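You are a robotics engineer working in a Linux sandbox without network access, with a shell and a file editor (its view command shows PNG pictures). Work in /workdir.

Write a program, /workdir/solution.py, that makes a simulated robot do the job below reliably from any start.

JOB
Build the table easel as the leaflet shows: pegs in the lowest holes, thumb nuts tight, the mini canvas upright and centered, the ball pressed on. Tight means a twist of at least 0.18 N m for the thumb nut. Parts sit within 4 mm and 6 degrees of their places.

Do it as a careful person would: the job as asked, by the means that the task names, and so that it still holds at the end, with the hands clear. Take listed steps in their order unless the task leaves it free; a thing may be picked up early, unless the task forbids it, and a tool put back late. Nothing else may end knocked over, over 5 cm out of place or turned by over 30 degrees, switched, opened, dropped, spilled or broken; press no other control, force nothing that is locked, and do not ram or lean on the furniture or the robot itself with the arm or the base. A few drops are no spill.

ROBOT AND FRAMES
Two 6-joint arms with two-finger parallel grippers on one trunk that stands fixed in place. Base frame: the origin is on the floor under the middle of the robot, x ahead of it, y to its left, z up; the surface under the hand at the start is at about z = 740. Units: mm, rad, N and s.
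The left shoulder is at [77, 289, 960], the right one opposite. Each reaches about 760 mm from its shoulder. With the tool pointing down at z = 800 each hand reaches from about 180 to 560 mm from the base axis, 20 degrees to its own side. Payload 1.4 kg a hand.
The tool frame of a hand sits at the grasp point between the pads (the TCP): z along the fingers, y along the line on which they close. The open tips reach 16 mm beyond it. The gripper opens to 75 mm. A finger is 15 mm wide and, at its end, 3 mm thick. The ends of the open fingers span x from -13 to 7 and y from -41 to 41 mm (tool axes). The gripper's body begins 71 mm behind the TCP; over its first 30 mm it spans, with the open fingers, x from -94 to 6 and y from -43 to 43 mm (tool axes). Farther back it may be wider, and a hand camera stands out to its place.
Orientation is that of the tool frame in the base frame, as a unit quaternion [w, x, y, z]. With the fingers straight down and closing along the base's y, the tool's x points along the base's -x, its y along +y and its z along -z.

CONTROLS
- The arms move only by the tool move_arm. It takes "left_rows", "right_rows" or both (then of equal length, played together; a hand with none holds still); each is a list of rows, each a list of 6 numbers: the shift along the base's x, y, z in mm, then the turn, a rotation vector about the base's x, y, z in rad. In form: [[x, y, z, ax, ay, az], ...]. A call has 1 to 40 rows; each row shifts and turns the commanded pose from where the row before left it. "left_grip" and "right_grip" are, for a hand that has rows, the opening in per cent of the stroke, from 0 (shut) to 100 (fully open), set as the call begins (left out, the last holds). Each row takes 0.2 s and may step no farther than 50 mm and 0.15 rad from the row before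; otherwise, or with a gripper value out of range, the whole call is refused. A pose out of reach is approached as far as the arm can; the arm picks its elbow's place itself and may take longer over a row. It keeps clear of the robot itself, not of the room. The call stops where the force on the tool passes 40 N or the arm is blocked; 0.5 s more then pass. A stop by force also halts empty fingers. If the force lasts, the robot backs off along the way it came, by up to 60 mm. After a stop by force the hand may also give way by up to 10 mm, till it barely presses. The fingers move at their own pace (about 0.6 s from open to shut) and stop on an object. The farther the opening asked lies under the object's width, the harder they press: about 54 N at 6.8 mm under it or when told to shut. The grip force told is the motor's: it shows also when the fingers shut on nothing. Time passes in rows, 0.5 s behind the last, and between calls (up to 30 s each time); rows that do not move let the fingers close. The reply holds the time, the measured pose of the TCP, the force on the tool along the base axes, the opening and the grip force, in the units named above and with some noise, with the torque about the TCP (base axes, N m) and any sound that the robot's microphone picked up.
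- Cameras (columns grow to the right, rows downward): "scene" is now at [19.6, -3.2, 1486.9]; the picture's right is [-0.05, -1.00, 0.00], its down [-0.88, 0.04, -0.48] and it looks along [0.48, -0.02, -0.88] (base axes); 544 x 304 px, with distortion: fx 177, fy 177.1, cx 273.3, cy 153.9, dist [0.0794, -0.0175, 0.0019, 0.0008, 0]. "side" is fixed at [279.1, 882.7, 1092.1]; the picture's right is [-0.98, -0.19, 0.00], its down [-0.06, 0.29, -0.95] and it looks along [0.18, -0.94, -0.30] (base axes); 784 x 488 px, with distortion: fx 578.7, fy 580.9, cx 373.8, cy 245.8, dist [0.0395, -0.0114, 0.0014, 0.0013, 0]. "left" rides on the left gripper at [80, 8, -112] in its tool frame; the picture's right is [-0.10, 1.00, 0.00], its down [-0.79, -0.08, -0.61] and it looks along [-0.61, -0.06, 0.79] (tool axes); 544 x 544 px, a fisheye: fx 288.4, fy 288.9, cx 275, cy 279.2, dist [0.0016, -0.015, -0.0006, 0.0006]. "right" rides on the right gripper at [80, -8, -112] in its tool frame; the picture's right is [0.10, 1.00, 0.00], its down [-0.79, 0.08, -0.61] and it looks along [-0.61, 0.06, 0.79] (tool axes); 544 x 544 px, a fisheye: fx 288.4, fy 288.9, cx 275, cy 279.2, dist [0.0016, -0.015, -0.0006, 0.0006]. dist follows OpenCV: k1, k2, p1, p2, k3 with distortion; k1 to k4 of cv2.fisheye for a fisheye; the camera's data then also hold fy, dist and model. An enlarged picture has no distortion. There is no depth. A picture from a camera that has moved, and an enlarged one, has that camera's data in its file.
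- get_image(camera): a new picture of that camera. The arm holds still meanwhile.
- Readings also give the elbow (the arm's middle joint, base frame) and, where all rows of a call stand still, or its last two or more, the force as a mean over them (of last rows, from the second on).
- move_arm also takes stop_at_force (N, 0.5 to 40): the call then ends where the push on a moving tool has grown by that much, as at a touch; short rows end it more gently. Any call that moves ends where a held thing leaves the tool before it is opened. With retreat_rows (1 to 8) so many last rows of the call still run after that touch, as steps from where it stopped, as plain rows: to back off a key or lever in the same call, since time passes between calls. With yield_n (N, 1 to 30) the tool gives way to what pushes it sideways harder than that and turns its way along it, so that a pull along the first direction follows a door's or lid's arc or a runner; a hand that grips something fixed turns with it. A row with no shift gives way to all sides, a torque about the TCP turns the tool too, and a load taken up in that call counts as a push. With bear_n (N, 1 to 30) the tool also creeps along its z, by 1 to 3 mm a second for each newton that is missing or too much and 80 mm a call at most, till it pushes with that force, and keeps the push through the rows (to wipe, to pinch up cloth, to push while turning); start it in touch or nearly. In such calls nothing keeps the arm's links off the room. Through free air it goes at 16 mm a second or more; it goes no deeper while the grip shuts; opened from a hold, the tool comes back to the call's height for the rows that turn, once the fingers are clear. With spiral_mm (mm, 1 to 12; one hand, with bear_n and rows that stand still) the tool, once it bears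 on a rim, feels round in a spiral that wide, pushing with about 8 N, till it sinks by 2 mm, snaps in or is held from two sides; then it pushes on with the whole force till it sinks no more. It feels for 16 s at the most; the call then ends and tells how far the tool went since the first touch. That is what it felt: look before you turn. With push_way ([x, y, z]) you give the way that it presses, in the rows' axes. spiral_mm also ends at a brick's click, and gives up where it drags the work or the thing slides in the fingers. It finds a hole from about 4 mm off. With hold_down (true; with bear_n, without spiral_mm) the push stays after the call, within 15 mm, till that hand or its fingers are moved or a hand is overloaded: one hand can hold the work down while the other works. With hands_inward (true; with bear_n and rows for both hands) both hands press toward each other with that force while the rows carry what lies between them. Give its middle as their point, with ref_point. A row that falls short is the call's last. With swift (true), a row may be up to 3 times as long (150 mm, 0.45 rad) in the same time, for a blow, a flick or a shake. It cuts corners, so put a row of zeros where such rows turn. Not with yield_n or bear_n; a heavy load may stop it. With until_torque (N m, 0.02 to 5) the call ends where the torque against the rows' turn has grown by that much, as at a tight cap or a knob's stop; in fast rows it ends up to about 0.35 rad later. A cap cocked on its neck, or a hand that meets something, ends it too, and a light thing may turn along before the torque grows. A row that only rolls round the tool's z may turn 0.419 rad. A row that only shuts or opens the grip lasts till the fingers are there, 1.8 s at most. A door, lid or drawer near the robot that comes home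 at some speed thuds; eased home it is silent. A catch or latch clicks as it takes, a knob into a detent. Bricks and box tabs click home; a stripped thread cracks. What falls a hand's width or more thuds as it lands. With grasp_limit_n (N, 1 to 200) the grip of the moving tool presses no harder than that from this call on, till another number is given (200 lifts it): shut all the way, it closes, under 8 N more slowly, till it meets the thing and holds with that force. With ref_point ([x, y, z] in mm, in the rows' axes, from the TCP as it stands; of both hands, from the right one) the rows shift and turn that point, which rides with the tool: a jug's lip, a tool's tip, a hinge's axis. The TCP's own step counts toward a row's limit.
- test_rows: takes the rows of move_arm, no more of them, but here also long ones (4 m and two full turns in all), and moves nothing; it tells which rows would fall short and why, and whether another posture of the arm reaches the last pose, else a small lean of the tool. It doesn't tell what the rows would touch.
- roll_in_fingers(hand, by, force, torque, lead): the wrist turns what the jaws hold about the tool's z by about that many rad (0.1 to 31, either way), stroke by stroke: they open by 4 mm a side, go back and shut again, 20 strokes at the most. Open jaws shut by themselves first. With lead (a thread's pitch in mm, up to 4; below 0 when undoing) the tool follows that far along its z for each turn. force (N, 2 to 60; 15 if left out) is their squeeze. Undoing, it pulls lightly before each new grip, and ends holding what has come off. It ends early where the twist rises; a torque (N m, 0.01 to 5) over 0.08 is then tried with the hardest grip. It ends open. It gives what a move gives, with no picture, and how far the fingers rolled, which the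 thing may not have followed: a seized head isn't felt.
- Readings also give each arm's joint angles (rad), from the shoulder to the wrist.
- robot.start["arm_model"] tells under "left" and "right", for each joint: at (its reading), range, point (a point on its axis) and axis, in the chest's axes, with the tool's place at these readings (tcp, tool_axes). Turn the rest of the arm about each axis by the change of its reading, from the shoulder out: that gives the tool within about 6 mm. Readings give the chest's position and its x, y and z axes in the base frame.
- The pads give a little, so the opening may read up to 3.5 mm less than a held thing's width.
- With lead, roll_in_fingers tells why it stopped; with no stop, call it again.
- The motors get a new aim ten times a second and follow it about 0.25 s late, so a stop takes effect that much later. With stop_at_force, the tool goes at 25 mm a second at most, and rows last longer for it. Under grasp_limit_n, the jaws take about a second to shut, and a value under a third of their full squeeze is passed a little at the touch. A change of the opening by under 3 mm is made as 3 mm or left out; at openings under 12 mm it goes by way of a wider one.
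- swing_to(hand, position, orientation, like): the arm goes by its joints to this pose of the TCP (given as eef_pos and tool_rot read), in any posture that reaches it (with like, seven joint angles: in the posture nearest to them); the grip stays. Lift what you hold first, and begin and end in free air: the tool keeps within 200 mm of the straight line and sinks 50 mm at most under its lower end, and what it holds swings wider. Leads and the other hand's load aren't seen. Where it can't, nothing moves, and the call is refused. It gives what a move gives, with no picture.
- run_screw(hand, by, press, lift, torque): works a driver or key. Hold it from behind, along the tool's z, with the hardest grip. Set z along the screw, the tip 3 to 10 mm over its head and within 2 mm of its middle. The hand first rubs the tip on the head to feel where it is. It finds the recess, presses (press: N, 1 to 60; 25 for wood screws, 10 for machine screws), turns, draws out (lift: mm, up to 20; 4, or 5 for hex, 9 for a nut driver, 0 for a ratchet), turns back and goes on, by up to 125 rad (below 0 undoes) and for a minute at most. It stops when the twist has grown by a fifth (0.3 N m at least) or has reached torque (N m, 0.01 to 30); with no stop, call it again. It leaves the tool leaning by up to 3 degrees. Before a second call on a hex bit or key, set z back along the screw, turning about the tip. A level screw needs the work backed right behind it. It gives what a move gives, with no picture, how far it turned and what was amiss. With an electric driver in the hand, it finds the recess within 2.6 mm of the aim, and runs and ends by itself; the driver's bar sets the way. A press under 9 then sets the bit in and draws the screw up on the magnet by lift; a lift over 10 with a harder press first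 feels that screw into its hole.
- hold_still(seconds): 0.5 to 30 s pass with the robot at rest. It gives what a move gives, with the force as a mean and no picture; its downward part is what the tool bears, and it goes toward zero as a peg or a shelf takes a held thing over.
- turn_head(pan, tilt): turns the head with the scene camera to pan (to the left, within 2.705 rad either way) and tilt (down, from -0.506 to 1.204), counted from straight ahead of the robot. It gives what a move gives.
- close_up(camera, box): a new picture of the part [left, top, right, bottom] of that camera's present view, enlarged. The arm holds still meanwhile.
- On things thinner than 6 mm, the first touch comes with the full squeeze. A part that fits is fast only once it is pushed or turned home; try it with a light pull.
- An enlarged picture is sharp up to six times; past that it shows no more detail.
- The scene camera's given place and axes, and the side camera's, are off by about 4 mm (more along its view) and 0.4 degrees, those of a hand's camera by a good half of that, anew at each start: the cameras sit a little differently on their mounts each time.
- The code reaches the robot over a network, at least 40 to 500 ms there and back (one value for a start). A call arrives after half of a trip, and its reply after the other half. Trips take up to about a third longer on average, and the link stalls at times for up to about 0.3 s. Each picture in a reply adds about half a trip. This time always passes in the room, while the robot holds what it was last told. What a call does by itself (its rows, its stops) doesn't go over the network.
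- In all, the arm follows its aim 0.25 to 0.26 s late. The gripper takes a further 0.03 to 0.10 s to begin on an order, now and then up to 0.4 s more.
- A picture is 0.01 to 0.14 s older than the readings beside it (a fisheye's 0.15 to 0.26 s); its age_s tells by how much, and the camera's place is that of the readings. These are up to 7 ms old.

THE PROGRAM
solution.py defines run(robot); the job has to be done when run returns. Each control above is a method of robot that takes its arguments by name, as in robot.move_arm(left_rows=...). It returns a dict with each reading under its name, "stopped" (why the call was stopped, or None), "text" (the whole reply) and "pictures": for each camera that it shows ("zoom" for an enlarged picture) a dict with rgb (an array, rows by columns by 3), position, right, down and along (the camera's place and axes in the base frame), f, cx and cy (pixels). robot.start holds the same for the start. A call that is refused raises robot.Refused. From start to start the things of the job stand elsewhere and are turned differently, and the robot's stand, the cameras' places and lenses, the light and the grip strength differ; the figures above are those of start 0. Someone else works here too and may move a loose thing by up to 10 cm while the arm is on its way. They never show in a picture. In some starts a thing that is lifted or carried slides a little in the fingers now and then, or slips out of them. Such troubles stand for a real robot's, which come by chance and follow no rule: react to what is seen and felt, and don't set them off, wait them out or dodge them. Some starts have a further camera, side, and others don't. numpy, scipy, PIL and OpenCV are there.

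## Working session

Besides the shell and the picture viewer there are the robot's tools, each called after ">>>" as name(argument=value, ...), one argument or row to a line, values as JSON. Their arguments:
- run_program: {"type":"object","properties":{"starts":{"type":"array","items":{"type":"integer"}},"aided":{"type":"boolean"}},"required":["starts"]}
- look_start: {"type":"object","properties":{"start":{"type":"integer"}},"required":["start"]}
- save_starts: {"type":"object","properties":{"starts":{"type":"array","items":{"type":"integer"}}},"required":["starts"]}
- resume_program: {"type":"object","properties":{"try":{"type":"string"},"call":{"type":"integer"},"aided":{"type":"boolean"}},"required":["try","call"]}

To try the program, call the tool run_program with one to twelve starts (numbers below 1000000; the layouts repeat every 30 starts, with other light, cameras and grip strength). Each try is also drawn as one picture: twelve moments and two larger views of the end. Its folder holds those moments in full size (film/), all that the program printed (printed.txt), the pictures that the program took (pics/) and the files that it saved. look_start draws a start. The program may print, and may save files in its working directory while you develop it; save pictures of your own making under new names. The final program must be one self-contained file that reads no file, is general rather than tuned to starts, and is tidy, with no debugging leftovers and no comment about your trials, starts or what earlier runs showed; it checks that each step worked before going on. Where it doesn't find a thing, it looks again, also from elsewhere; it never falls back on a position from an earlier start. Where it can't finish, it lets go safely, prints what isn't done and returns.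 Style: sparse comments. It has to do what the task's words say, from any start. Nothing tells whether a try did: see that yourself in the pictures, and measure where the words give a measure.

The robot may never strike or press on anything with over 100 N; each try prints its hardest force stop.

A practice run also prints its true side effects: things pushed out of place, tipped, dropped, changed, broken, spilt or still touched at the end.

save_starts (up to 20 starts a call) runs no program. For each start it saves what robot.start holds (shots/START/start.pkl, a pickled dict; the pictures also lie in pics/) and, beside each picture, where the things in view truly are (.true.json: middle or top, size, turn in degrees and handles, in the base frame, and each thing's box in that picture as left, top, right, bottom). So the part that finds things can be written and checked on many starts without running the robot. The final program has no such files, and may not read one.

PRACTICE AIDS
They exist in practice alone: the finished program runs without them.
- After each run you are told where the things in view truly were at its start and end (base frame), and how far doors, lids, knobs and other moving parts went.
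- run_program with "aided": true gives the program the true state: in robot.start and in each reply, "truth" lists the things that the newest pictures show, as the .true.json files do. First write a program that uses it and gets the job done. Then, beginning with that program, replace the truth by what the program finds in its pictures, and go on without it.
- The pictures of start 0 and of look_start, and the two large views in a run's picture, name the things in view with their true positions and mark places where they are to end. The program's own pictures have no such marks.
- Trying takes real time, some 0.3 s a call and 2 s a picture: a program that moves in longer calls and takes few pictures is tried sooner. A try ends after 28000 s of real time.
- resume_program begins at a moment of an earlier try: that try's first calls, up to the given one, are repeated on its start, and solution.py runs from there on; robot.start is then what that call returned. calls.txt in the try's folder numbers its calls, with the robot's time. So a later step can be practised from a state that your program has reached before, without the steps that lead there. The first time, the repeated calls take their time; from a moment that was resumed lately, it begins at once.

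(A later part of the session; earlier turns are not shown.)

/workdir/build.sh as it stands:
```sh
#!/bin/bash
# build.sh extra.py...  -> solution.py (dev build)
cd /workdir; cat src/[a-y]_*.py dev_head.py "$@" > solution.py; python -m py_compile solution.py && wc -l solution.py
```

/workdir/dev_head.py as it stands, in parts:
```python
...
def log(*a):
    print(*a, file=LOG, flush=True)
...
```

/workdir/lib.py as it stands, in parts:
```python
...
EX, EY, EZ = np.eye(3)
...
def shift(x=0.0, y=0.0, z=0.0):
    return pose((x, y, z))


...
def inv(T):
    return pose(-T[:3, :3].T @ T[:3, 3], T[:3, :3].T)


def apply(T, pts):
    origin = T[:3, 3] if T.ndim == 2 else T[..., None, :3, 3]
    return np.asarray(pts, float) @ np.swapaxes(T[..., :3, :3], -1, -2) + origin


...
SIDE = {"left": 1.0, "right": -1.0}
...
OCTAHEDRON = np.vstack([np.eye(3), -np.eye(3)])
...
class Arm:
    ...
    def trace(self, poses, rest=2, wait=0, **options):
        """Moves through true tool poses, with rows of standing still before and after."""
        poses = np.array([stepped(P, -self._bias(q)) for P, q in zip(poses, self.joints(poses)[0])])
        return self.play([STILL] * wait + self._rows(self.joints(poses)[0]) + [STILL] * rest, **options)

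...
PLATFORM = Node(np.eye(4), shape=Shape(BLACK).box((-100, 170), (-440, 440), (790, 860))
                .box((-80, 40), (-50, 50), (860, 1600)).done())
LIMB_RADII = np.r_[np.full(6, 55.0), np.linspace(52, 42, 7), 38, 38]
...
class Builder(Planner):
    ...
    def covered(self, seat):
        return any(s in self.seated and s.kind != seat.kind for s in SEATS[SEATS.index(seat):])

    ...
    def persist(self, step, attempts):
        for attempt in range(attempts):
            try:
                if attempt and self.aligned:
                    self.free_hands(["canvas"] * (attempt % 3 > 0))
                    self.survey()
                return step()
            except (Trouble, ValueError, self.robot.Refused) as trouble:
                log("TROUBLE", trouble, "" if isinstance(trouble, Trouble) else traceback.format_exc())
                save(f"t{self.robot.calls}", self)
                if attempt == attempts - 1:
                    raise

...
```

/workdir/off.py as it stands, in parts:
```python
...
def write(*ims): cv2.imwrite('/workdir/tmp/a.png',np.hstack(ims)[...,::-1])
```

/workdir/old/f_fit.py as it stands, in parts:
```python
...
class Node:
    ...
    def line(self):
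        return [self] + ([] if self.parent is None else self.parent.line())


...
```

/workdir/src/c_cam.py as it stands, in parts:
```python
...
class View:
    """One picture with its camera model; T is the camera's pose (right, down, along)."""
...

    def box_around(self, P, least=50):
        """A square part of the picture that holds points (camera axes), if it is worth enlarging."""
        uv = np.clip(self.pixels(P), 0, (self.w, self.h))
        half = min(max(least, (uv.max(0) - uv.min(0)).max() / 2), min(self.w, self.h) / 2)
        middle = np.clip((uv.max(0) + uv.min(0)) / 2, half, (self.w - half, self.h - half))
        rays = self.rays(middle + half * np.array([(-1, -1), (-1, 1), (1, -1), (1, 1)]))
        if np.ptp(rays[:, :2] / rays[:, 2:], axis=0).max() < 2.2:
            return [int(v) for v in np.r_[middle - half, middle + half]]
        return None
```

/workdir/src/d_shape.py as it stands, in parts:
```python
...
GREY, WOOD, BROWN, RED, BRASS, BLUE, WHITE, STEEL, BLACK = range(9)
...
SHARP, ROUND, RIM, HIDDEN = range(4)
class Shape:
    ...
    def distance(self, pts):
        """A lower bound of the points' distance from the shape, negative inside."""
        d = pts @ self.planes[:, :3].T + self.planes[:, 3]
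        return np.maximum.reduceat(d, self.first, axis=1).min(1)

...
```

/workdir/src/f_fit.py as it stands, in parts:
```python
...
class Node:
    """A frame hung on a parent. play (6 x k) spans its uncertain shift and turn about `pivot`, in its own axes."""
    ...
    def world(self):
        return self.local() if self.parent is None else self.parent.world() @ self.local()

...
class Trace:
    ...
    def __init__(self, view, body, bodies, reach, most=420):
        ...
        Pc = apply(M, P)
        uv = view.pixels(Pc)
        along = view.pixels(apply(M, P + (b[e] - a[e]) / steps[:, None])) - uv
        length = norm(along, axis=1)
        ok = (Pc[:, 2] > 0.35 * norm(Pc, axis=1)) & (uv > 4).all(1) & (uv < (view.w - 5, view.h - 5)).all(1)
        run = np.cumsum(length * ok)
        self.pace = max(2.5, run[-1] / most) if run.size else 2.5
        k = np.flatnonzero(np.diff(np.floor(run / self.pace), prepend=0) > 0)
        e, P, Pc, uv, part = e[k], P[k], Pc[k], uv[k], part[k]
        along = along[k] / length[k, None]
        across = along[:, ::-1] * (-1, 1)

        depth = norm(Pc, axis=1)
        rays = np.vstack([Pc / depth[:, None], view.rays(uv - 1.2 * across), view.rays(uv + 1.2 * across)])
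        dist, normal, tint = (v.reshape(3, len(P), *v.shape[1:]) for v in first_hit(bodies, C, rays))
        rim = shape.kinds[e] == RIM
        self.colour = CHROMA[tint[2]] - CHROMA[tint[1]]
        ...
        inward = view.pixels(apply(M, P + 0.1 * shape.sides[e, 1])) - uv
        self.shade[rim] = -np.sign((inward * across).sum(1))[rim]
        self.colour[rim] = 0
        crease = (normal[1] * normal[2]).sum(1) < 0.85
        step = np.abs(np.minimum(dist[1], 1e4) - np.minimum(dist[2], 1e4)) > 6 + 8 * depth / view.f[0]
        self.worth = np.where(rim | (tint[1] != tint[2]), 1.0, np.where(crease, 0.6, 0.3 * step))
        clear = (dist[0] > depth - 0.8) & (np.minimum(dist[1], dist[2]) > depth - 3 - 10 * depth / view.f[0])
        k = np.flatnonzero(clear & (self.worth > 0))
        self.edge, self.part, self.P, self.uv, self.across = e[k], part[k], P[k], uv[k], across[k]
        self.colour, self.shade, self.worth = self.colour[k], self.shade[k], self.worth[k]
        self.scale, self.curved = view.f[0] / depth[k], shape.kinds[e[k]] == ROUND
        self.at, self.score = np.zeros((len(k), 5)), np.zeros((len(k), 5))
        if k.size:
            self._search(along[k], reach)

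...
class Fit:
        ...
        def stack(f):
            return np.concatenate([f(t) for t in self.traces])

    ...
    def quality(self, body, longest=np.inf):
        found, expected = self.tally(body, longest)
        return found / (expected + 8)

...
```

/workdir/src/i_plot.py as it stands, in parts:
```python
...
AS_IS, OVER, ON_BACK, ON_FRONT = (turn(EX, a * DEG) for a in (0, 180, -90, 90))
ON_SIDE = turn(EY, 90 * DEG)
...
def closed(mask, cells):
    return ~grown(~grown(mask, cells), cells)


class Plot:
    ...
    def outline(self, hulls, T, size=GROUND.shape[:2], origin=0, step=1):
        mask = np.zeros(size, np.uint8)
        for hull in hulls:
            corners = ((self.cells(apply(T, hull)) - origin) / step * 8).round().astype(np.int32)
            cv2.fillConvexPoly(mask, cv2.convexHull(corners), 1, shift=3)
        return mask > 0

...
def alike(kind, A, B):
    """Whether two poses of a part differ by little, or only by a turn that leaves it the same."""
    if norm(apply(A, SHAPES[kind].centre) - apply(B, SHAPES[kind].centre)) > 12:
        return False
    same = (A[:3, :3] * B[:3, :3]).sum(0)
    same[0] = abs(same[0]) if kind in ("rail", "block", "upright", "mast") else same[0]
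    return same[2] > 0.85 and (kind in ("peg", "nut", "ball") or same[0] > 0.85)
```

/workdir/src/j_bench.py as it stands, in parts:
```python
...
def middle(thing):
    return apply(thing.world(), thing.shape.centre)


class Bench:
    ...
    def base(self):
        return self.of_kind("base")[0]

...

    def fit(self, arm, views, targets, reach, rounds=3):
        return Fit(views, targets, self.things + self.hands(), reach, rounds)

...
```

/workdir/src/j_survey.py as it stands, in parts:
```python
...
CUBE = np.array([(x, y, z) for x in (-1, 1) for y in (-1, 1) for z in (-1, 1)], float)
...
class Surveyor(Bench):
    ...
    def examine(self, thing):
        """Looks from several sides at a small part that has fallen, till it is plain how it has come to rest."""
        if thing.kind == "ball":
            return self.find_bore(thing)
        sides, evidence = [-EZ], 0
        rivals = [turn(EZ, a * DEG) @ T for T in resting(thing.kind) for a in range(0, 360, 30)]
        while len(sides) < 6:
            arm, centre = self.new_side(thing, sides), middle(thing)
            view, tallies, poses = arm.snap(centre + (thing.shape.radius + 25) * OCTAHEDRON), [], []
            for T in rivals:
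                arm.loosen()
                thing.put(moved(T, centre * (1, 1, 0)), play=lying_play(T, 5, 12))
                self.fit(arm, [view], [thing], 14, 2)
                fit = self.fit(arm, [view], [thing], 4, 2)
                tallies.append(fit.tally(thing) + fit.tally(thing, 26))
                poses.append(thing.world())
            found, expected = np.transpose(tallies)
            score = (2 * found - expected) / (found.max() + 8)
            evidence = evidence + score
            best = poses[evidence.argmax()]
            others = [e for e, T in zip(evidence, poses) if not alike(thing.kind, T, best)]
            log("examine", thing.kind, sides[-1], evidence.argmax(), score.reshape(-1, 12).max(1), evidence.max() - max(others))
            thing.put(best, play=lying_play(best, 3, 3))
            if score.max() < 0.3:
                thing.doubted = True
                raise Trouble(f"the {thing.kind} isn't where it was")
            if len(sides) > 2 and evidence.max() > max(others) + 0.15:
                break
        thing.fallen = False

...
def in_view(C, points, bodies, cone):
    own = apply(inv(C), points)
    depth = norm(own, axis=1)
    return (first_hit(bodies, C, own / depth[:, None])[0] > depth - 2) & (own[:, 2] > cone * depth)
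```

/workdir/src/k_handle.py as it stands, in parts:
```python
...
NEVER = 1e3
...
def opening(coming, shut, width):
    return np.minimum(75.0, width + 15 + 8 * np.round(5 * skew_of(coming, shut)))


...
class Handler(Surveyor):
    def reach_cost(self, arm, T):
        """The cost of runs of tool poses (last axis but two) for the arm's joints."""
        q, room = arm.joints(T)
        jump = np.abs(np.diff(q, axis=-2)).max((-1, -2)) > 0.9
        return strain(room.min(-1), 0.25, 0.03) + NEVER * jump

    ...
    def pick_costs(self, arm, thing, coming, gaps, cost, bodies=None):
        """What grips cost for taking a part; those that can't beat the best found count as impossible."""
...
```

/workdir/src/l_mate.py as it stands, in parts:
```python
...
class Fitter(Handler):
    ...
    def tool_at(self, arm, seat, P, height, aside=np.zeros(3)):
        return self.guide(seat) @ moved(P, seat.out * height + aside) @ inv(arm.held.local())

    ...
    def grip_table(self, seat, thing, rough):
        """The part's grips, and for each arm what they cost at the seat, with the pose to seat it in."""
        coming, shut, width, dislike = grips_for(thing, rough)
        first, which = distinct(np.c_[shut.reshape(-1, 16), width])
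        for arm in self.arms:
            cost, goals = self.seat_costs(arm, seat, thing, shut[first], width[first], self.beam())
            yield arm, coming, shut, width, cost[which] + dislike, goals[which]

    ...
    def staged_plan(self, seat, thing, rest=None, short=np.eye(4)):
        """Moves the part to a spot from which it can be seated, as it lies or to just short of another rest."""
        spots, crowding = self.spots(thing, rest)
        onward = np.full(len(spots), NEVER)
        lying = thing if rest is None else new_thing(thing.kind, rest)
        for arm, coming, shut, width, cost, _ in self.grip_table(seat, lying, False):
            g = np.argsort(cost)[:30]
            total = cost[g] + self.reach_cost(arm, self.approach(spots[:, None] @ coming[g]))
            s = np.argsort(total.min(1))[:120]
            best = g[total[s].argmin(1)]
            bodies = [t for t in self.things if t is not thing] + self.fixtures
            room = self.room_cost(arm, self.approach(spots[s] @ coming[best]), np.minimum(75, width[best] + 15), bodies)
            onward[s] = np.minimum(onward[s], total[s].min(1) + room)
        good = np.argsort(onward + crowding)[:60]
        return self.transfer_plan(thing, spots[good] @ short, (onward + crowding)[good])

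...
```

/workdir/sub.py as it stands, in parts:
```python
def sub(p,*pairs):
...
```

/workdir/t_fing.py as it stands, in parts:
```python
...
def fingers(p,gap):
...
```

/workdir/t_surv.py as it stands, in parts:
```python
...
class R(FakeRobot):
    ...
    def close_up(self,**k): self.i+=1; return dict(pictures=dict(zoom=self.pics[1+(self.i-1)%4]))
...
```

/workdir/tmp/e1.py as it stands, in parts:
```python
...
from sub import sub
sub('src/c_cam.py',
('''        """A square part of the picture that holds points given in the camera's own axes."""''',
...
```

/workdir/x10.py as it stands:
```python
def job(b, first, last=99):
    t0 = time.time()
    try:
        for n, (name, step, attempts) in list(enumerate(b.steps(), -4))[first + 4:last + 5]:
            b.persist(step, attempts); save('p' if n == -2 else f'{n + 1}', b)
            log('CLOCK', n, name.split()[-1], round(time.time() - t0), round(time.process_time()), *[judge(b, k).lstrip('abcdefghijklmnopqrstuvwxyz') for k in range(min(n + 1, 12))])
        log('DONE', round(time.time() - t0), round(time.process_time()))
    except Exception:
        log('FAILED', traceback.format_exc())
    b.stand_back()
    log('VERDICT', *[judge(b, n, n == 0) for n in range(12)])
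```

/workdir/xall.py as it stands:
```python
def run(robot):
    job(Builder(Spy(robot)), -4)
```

```bash
cd /workdir; for d in runs/0[2-4]*_start*; do [ -f $d/log.txt ] && awk -v d=$d '/^CLOCK/{c=$2} /^TROUBLE.*(where it was|made out|to be seen)/{print d, "after", c, $0}' $d/log.txt | head -3; done | cut -c6-110 | awk '{k=$1; if (k!=p) printf "\n%s:", k; p=k; $1=""; printf "%s;", $0}' | sed 's/TROUBLE the //g; s/after //g' | cut -c1-200; echo
```

```text
029_start1: upright isn't where it was;
029_start8: 249 peg isn't where it was;
032_start4: ledge isn't where it was;
032_start6: 0 upright isn't where it was;
033_start0: ball isn't where it was;
033_start2: 10 ball can't be made out at the easel;
033_start5: 2 peg isn't where it was;
033_start8: peg isn't where it was; peg isn't where it was; peg isn't where it was;
036_start1: -2 ledge isn't where it was;
036_start10: 7 mast isn't to be seen in its place;
036_start12: -2 ledge isn't where it was; 7 mast isn't to be seen in its place;
036_start13: 10 ball isn't where it was;
036_start2: 7 mast isn't to be seen in its place; 7 mast isn't to be seen in its place;
036_start3: -1 upright isn't where it was;
036_start4: 7 mast isn't to be seen in its place;
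036_start8: -2 peg isn't where it was; 7 mast isn't to be seen in its place; 7 mast isn't to be seen in its place;
036_start9: 1 peg isn't where it was;
039_start12: -2 rail isn't where it was;
039_start14: 4 rail isn't where it was;
039_start5: 5 nut isn't where it was;
039_start8: -2 peg isn't where it was;
044_start1: ball isn't where it was;
045_start16: clamp can't be made out at the easel; clamp can't be made out at the easel;
047_start17: 5 nut isn't where it was;
047_start30: -2 ball isn't where it was;
047_start39: -2 peg isn't where it was;
047_start5: -2 ledge isn't where it was; -2 ledge isn't where it was; -2 ledge isn't where it was;
048_start5: -2 ledge isn't where it was;
048_start8: -2 peg isn't where it was;
```

```bash
cd /workdir; ls runs/047_start39 | grep -v "^w[0-9]\|^state" ; ls runs/047_start39/film; ls runs/047_start39/pics | tail -4; cat runs/047_start39/printed.txt | head; du -sh runs; df -h /workdir | tail -1; cat src/a_geom.py | head -30; python -c "import pyflakes" ; python -c "import pycodestyle"
```

```text
calls.txt
film
film.png
log.txt
pics
printed.txt
solution.py
00_0s.png
01_43s.png
02_91s.png
03_199s.png
04_286s.png
05_403s.png
06_562s.png
07_788s.png
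08_1041s.png
09_1293s.png
10_1510s.png
11_1650s.png
826_zoom.json
826_zoom.png
830_scene.json
830_scene.png
35G	runs
/dev/vda        252G   37G   46G  45% /
import copy
import math
from functools import partial

import cv2
import numpy as np
from scipy import ndimage
from scipy.spatial import ConvexHull, cKDTree
from scipy.spatial.transform import Rotation

EX, EY, EZ = np.eye(3)
DEG = math.pi / 180
MM_DEG = np.array([1, 1, 1, DEG, DEG, DEG])
norm = np.linalg.norm


# ---------------------------------------------------------------- poses

def unit(v):
    v = np.asarray(v, float)
    return v / norm(v)


def rot(v):
    return cv2.Rodrigues(np.asarray(v, float).reshape(3, 1))[0]


def rotvec(R):
    return Rotation.from_matrix(R).as_rotvec()
Traceback (most recent call last):
  File "<string>", line 1, in <module>
    import pyflakes
ModuleNotFoundError: No module named 'pyflakes'
Traceback (most recent call last):
  File "<string>", line 1, in <module>
    import pycodestyle
ModuleNotFoundError: No module named 'pycodestyle'
```

```bash
cd /workdir; cat > prune.sh <<'EOF'
#!/bin/bash
# prune.sh N : drop bulky files of runs below N, keep the first overview
cd /workdir; for d in runs/*_start*; do n=$((10#${d:5:3})); [ $n -lt $1 ] || continue
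rm -f $d/w*.jpg; ls $d/pics 2>/dev/null | awk -F_ '$1+0>12' | sed "s|^|$d/pics/|" | xargs -r rm -f; done; du -sh runs
EOF
chmod +x prune.sh; ./prune.sh 47
cat > final.py <<'EOF'
"""final.py [out] : builds the tidy program from src and lints it."""
import ast, glob, re, sys, collections, py_compile
out = sys.argv[1] if len(sys.argv) > 1 else 'tmp/final.py'
s = open('head.txt').read() + ''.join(open(f).read() for f in sorted(glob.glob('src/[a-y]_*.py')))
def dev(n): return isinstance(n, ast.Expr) and isinstance(n.value, ast.Call) and getattr(n.value.func, 'id', '') in ('log', 'show', 'save')
lines, drop = s.split('\n'), set()
for n in ast.walk(ast.parse(s)):
    for field in ('body', 'orelse', 'finalbody'):
        b = getattr(n, field, None)
        if isinstance(b, list) and b:
            assert not all(map(dev, b)), ('empty block', b[0].lineno, lines[b[0].lineno - 1])
            for x in filter(dev, b): drop |= set(range(x.lineno - 1, x.end_lineno))
s = '\n'.join(l for i, l in enumerate(lines) if i not in drop).replace('self.robot.Refused) as trouble:\n                if attempt ==', 'self.robot.Refused):\n                if attempt ==')
open(out, 'w').write(s); py_compile.compile(out, doraise=True)
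tree = ast.parse(s)
for i, l in enumerate(s.split('\n'), 1):
    if len(l) > 120: print('long', i, len(l), l.strip()[:70])
words = collections.Counter(re.findall(r'\w+', s))
for n in ast.walk(tree):
    if isinstance(n, (ast.FunctionDef, ast.ClassDef)) and words[n.name] < 2 and n.name != 'run': print('unused def', n.name)
    if isinstance(n, ast.FunctionDef):
        names = [x for x in ast.walk(n) if isinstance(x, ast.Name)]
        for v in ({x.id for x in names if isinstance(x.ctx, ast.Store)} | {a.arg for a in n.args.args}) - {x.id for x in names if isinstance(x.ctx, ast.Load)} - {'_', 'self'}: print('unused var', n.name, v)
    if isinstance(n, ast.ExceptHandler) and n.name and not any(isinstance(x, ast.Name) and x.id == n.name for x in ast.walk(n)): print('unused exc', n.lineno)
loaded = {x.id for x in ast.walk(tree) if isinstance(x, ast.Name) and isinstance(x.ctx, ast.Load)}
stored = {x.id for x in ast.walk(tree) if isinstance(x, ast.Name) and isinstance(x.ctx, ast.Store)} | {x.name for x in ast.walk(tree) if isinstance(x, (ast.FunctionDef, ast.ClassDef, ast.ExceptHandler))} | {x.arg for x in ast.walk(tree) if isinstance(x, ast.arg)} | {(x.asname or x.name) for x in ast.walk(tree) if isinstance(x, ast.alias)}
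import builtins
print('undefined', loaded - stored - set(dir(builtins)))
print('unused globals', [t.id for n in tree.body if isinstance(n, ast.Assign) for t in ast.walk(n) if isinstance(t, ast.Name) and isinstance(t.ctx, ast.Store) and t.id not in loaded], [a.name for a in ast.walk(tree) if isinstance(a, ast.alias) and a.name not in loaded])
attrs = [x for x in ast.walk(tree) if isinstance(x, ast.Attribute)]
print('unused attrs', {x.attr for x in attrs if isinstance(x.ctx, ast.Store)} - {x.attr for x in attrs if isinstance(x.ctx, ast.Load)})
print(len(s.split('\n')), 'lines')
EOF
cat > head.txt <<'EOF'
"""Builds the table easel from its kit.

The parts are found by fitting their shapes to the edges in the pictures. Each arm learns the errors of its readings
from its own camera, and every joint is made under the eyes of both hand cameras and checked before the next.
"""
EOF
python final.py
```

```text
29G	runs
long 503 121 live = np.where(shape.kinds == RIM, facing[:, 0] > 0.15, np.where(shap
long 1100 121 Seat("rail", shift(0, 0, shoulder), 2, (0, 0, shoulder), [stud - shoul
long 1101 122 + [Seat("nut", shift(x, 0, rail_top), 24, (x, 0, rail_top), [stud - ra
long 1126 123 rail=[AS_IS, ON_BACK], nut=[AS_IS, OVER, ON_BACK], mast=[ON_BACK, ON_S
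long 1160 123 rgb[..., 0] = np.where(red > 235, np.maximum(red, 1.65 * green - 0.65 
long 1199 126 _, labels, stats, _ = cv2.connectedComponentsWithStats(closed(self.tin
long 1204 122 a, b = max(zip(corners, np.roll(corners, 1, 0)), key=lambda e: abs(e[0
long 1243 134 inside, around = (cv2.matchTemplate(cv2.warpAffine(layer, window, tupl
long 1257 122 if score > max(0.35, found[0][0] - 0.15) and len(poses) < 4 and not an
long 1379 130 mark = self.base() if good < 5 else min(marks, key=lambda t: self.rng.
long 1429 124 self.overview_views = [View(self.robot.close_up(camera="scene", box=bo
long 1442 123 plot.unknown |= plot.outline([c + 0.7 * r * CUBE for c, r in zip(balls
long 1520 131 good = fit.quality(thing) > (0.8 if thing.doubted else 0.62) and (tint
long 1558 125 ground = ground[np.min([b.shape.distance(apply(inv(b.world()), ground)
long 1593 125 if in_view(T @ arm.lens.T, centre + 12 * OCTAHEDRON, others + [Node(T,
long 1754 125 border = np.minimum(covered[..., :2].min(1) - (self.edge, self.ends[0]
long 1883 128 runs = np.stack([T @ tips for T in (holder.world() @ above, *line(hold
long 1953 123 here = self.pick_costs(arm, thing, coming, opening(coming, shut, width
long 2090 121 wanted = np.vstack([spot + max(62, seat.span + 5) * OCTAHEDRON, middle
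long 2138 125 arm.trace([self.tool_at(arm, seat, P, height, aside + radius * math.si
long 2155 125 runs = np.array([[self.tool_at(arm, seat, P, seat.travel + 17, y * s *
long 2487 122 cost[k] += np.min([self.reach_cost(a, ends) + e for a, e in zip(self.a
unused def on_level
unused var fit arm
unused var staged_plan shut
undefined set()
unused globals ['HIDDEN'] ['numpy']
unused attrs {'part'}
2768 lines
```

```bash
cd /workdir; du -sh runs/047_start39/{pics,film} ; du -ch runs/047_start39/state* | tail -1; sed -i 's|rm -f $d/w\*.jpg;|rm -f $d/w*.jpg $d/state_*.pkl;|' prune.sh; ./prune.sh 47; grep -n "HIDDEN" src/*.py; grep -n "self.fit(" src/*.py | wc -l; python - <<'EOF'
import glob
for f in sorted(glob.glob('src/*.py')):
    L=open(f).read().split('\n')
    for i,l in enumerate(L):
        if len(l)>120 and not l.strip().startswith('log('):
            print(f,i+1); print(l)
            if l.count('(')+l.count('[')>l.count(')')+l.count(']'): print(L[i+1])
EOF
```

```text
120M	runs/047_start39/pics
2.6M	runs/047_start39/film
562M	total
7.4G	runs
src/d_shape.py:7:SHARP, ROUND, RIM, HIDDEN = range(4)
10
src/f_fit.py 72
        live = np.where(shape.kinds == RIM, facing[:, 0] > 0.15, np.where(shape.kinds == SHARP, fronts > 0, fronts == 1))
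src/i_grips.py 102
               Seat("rail", shift(0, 0, shoulder), 2, (0, 0, shoulder), [stud - shoulder], (1.2, 1.5, 0.4, 1, 0.3, 0.7))]
src/i_grips.py 103
            + [Seat("nut", shift(x, 0, rail_top), 24, (x, 0, rail_top), [stud - rail_top], (1, 1.5, 1.5, 1, 1, 0), side=i)
               for i, x in sides]
src/i_plot.py 15
             rail=[AS_IS, ON_BACK], nut=[AS_IS, OVER, ON_BACK], mast=[ON_BACK, ON_SIDE], canvas=[AS_IS, ON_BACK, ON_FRONT],
src/i_plot.py 49
        rgb[..., 0] = np.where(red > 235, np.maximum(red, 1.65 * green - 0.65 * blue), red)  # bright wood burns out in red
src/i_plot.py 88
        _, labels, stats, _ = cv2.connectedComponentsWithStats(closed(self.tinted[WHITE] & ~self.unknown, 2).astype(np.uint8))
src/i_plot.py 93
        a, b = max(zip(corners, np.roll(corners, 1, 0)), key=lambda e: abs(e[0][1] - e[1][1]) - 0.8 * (e[0][0] + e[1][0]))
src/i_plot.py 132
        inside, around = (cv2.matchTemplate(cv2.warpAffine(layer, window, tuple(span)), np.float32(m), cv2.TM_CCORR) / max(1, m.sum())
                          for layer, m in zip(layers, (body, ring)))
src/i_plot.py 146
                if score > max(0.35, found[0][0] - 0.15) and len(poses) < 4 and not any(alike(kind, T, P) for P in poses):
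src/j_bench.py 101
            mark = self.base() if good < 5 else min(marks, key=lambda t: self.rng.uniform(0, 250) - SIDE[arm.hand] * middle(t)[1])
src/j_survey.py 23
        self.overview_views = [View(self.robot.close_up(camera="scene", box=box)["pictures"]["zoom"]) for box in self.tiles]
src/j_survey.py 36
            plot.unknown |= plot.outline([c + 0.7 * r * CUBE for c, r in zip(balls, LIMB_RADII) if c[2] + r < plot.eye[2]],
                                         np.eye(4))
src/j_survey.py 119
        good = fit.quality(thing) > (0.8 if thing.doubted else 0.62) and (tinted > 0.6 or len(group) > 1 or thing.kind == "canvas")
src/j_survey.py 157
        ground = ground[np.min([b.shape.distance(apply(inv(b.world()), ground)) for b in self.fixtures + [PLATFORM]], 0) > 0]
src/j_survey.py 192
                if in_view(T @ arm.lens.T, centre + 12 * OCTAHEDRON, others + [Node(T, shape=arm.fingers.shape)], 0.7).all():
src/k_handle.py 91
            border = np.minimum(covered[..., :2].min(1) - (self.edge, self.ends[0]), self.ends[1] - covered[..., 1:2].max(1))
src/k_handle.py 228
            runs = np.stack([T @ tips for T in (holder.world() @ above, *line(holder.world() @ shift(*-12 * way), home, 3))], 1)
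src/k_handle.py 299
            here = self.pick_costs(arm, thing, coming, opening(coming, shut, width), dislike + there.min(0)) - there.min(0)
src/l_mate.py 123
        wanted = np.vstack([spot + max(62, seat.span + 5) * OCTAHEDRON, middle(thing) + max(20, seat.span) * OCTAHEDRON])
src/l_mate.py 175
        arm.trace([self.tool_at(arm, seat, P, height, aside + radius * math.sin(a / 4) * (math.cos(a) * u + math.sin(a) * v))
                   for a in np.linspace(0, 4 * math.pi, 23)], trust=0)
src/l_mate.py 192
        runs = np.array([[self.tool_at(arm, seat, P, seat.travel + 17, y * s * EY) for s in (0, 0.5, 1)] for y in (-55, 55)])
src/m_site.py 67
                cost[k] += np.min([self.reach_cost(a, ends) + e for a, e in zip(self.arms, extra)], (0, 2), initial=NEVER)
```

```bash
cd /workdir; sed -n 1,12p src/d_shape.py; grep -n "kinds" src/d_shape.py; cat > /tmp/p5.py <<'EOF'
from sub import sub
import re,glob
for f in glob.glob('src/*.py'):
    s=open(f).read(); open(f,'w').write(s.replace('self.fit(arm, ','self.fit(').replace('def fit(self, arm, views','def fit(self, views'))
sub('src/d_shape.py',('SHARP, ROUND, RIM, HIDDEN = range(4)','SHARP, ROUND, RIM = range(3)'))
sub('src/c_cam.py',(('    def on_level','    def box_around'),''))
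sub('src/f_fit.py',
 ('''        live = np.where(shape.kinds == RIM, facing[:, 0] > 0.15, np.where(shape.kinds == SHARP, fronts > 0, fronts == 1))
        e = np.flatnonzero(live)
''','''        live = np.where(shape.kinds == SHARP, fronts > 0, fronts == 1)
        e = np.flatnonzero(np.where(shape.kinds == RIM, facing[:, 0] > 0.15, live))
'''),
 ('e, P, Pc, uv, part = e[k], P[k], Pc[k], uv[k], part[k]','e, P, Pc, uv = e[k], P[k], Pc[k], uv[k]'),
 ('self.edge, self.part, self.P, self.uv, self.across = e[k], part[k], P[k], uv[k], across[k]','self.edge, self.P, self.uv, self.across = e[k], P[k], uv[k], across[k]'))
sub('src/i_grips.py',
 ('''[stud - shoulder], (1.2, 1.5, 0.4, 1, 0.3, 0.7))]''','''[stud - shoulder],
                    (1.2, 1.5, 0.4, 1, 0.3, 0.7))]'''),
 ('''[stud - rail_top], (1, 1.5, 1.5, 1, 1, 0), side=i)
               for i, x in sides]''','''[stud - rail_top],
                    (1, 1.5, 1.5, 1, 1, 0), side=i) for i, x in sides]'''))
sub('src/i_plot.py',
 (''' mast=[ON_BACK, ON_SIDE], canvas=[AS_IS, ON_BACK, ON_FRONT],
             clamp=''',''' mast=[ON_BACK, ON_SIDE],
             canvas=[AS_IS, ON_BACK, ON_FRONT], clamp='''),
 ('''        rgb[..., 0] = np.where(red > 235, np.maximum(red, 1.65 * green - 0.65 * blue), red)  # bright wood burns out in red
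''','''        # Bright wood burns out in red.
        rgb[..., 0] = np.where(red > 235, np.maximum(red, 1.65 * green - 0.65 * blue), red)
'''),
 ('''        _, labels, stats, _ = cv2.connectedComponentsWithStats(closed(self.tinted[WHITE] & ~self.unknown, 2).astype(np.uint8))
''','''        white = closed(self.tinted[WHITE] & ~self.unknown, 2)
        _, labels, stats, _ = cv2.connectedComponentsWithStats(white.astype(np.uint8))
'''),
 ('''        a, b = max(zip(corners, np.roll(corners, 1, 0)), key=lambda e: abs(e[0][1] - e[1][1]) - 0.8 * (e[0][0] + e[1][0]))
''','''        a, b = max(zip(corners, np.roll(corners, 1, 0)), key=lambda e: abs(e[0] - e[1])[1] - 0.8 * (e[0] + e[1])[0])
'''),
 ('''        inside, around = (cv2.matchTemplate(cv2.warpAffine(layer, window, tuple(span)), np.float32(m), cv2.TM_CCORR) / max(1, m.sum())
                          for layer, m in zip(layers, (body, ring)))
''','''        inside, around = (cv2.matchTemplate(cv2.warpAffine(layer, window, tuple(span)), np.float32(m), cv2.TM_CCORR)
                          / max(1, m.sum()) for layer, m in zip(layers, (body, ring)))
'''),
 ('''                if score > max(0.35, found[0][0] - 0.15) and len(poses) < 4 and not any(alike(kind, T, P) for P in poses):
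''','''                likely = score > max(0.35, found[0][0] - 0.15)
                if likely and len(poses) < 4 and not any(alike(kind, T, P) for P in poses):
'''))
sub('src/j_bench.py',
 ('''            mark = self.base() if good < 5 else min(marks, key=lambda t: self.rng.uniform(0, 250) - SIDE[arm.hand] * middle(t)[1])
''','''            handy = min(marks, key=lambda t: self.rng.uniform(0, 250) - SIDE[arm.hand] * middle(t)[1])
            mark = self.base() if good < 5 else handy
'''))
sub('src/j_survey.py',
 ('''        self.overview_views = [View(self.robot.close_up(camera="scene", box=box)["pictures"]["zoom"]) for box in self.tiles]
''','''        self.overview_views = [View(self.robot.close_up(camera="scene", box=box)["pictures"]["zoom"])
                               for box in self.tiles]
'''),
 ('''            plot.unknown |= plot.outline([c + 0.7 * r * CUBE for c, r in zip(balls, LIMB_RADII) if c[2] + r < plot.eye[2]],
                                         np.eye(4))
''','''            cubes = [c + 0.7 * r * CUBE for c, r in zip(balls, LIMB_RADII) if c[2] + r < plot.eye[2]]
            plot.unknown |= plot.outline(cubes, np.eye(4))
'''),
 ('''        good = fit.quality(thing) > (0.8 if thing.doubted else 0.62) and (tinted > 0.6 or len(group) > 1 or thing.kind == "canvas")
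''','''        mottled = len(group) > 1 or thing.kind == "canvas"
        good = fit.quality(thing) > (0.8 if thing.doubted else 0.62) and (tinted > 0.6 or mottled)
'''),
 ('''        ground = ground[np.min([b.shape.distance(apply(inv(b.world()), ground)) for b in self.fixtures + [PLATFORM]], 0) > 0]
''','''        for body in self.fixtures + [PLATFORM]:
            ground = ground[body.shape.distance(apply(inv(body.world()), ground)) > 0]
'''),
 ('''                if in_view(T @ arm.lens.T, centre + 12 * OCTAHEDRON, others + [Node(T, shape=arm.fingers.shape)], 0.7).all():
''','''                screens = others + [Node(T, shape=arm.fingers.shape)]
                if in_view(T @ arm.lens.T, centre + 12 * OCTAHEDRON, screens, 0.7).all():
'''))
sub('src/k_handle.py',
 ('''            border = np.minimum(covered[..., :2].min(1) - (self.edge, self.ends[0]), self.ends[1] - covered[..., 1:2].max(1))
''','''            border = np.c_[covered[..., :2].min(1) - (self.edge, self.ends[0]), self.ends[1] - covered[..., 1].max(1)]
'''),
 ('''            runs = np.stack([T @ tips for T in (holder.world() @ above, *line(holder.world() @ shift(*-12 * way), home, 3))], 1)
''','''            stops = (holder.world() @ above, *line(holder.world() @ shift(*-12 * way), home, 3))
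            runs = np.stack([T @ tips for T in stops], 1)
'''),
 ('''            here = self.pick_costs(arm, thing, coming, opening(coming, shut, width), dislike + there.min(0)) - there.min(0)
            total = here + there
''','''            at_best = self.pick_costs(arm, thing, coming, opening(coming, shut, width), dislike + there.min(0))
            total = at_best - there.min(0) + there
'''))
sub('src/l_mate.py',
 ('''        wanted = np.vstack([spot + max(62, seat.span + 5) * OCTAHEDRON, middle(thing) + max(20, seat.span) * OCTAHEDRON])
''','''        wanted = np.r_[spot + max(62, seat.span + 5) * OCTAHEDRON, middle(thing) + max(20, seat.span) * OCTAHEDRON]
'''),
 ('''        arm.trace([self.tool_at(arm, seat, P, height, aside + radius * math.sin(a / 4) * (math.cos(a) * u + math.sin(a) * v))
                   for a in np.linspace(0, 4 * math.pi, 23)], trust=0)
''','''        spiral = [math.sin(a / 4) * (math.cos(a) * u + math.sin(a) * v) for a in np.linspace(0, 4 * math.pi, 23)]
        arm.trace([self.tool_at(arm, seat, P, height, aside + radius * p) for p in spiral], trust=0)
'''),
 ('''y * s * EY) for s in (0, 0.5, 1)] for y in (-55, 55)])
''','''y * s * EY) for s in (0, 0.5, 1)]
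                         for y in (-55, 55)])
'''),
 ('for arm, coming, shut, width, cost, _ in self.grip_table(seat, lying, False)','for arm, coming, _, width, cost, _ in self.grip_table(seat, lying, False)'))
sub('src/m_site.py',
 ('''                cost[k] += np.min([self.reach_cost(a, ends) + e for a, e in zip(self.arms, extra)], (0, 2), initial=NEVER)
''','''                by_arm = [self.reach_cost(a, ends) + e for a, e in zip(self.arms, extra)]
                cost[k] += np.min(by_arm, (0, 2), initial=NEVER)
'''))
EOF
python /tmp/p5.py; python final.py
```

```text
# ---------------------------------------------------------------- shapes

GREY, WOOD, BROWN, RED, BRASS, BLUE, WHITE, STEEL, BLACK = range(9)
CHROMA = np.array([[0, 0], [.28, .12], [.23, .15], [.48, .5], [.4, .1], [-.42, -.12], [.02, .01], [0, 0], [0, 0]])
SHARP, ROUND, RIM, HIDDEN = range(4)


class Shape:
    """Convex solids with the edges that a camera can see on them."""

17:        self.edges, self.sides, self.kinds = [], [], []
29:                    self.kinds.append(SHARP if cos < smooth else ROUND)
57:            self.kinds.append(RIM)
70:        self.kinds, self.tints = np.array(self.kinds, int), np.array(self.tints, int)
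undefined set()
unused globals [] ['numpy']
unused attrs set()
2776 lines
```

```bash
cd /workdir; ./build.sh x10.py xall.py
```

```text
2908 solution.py
```

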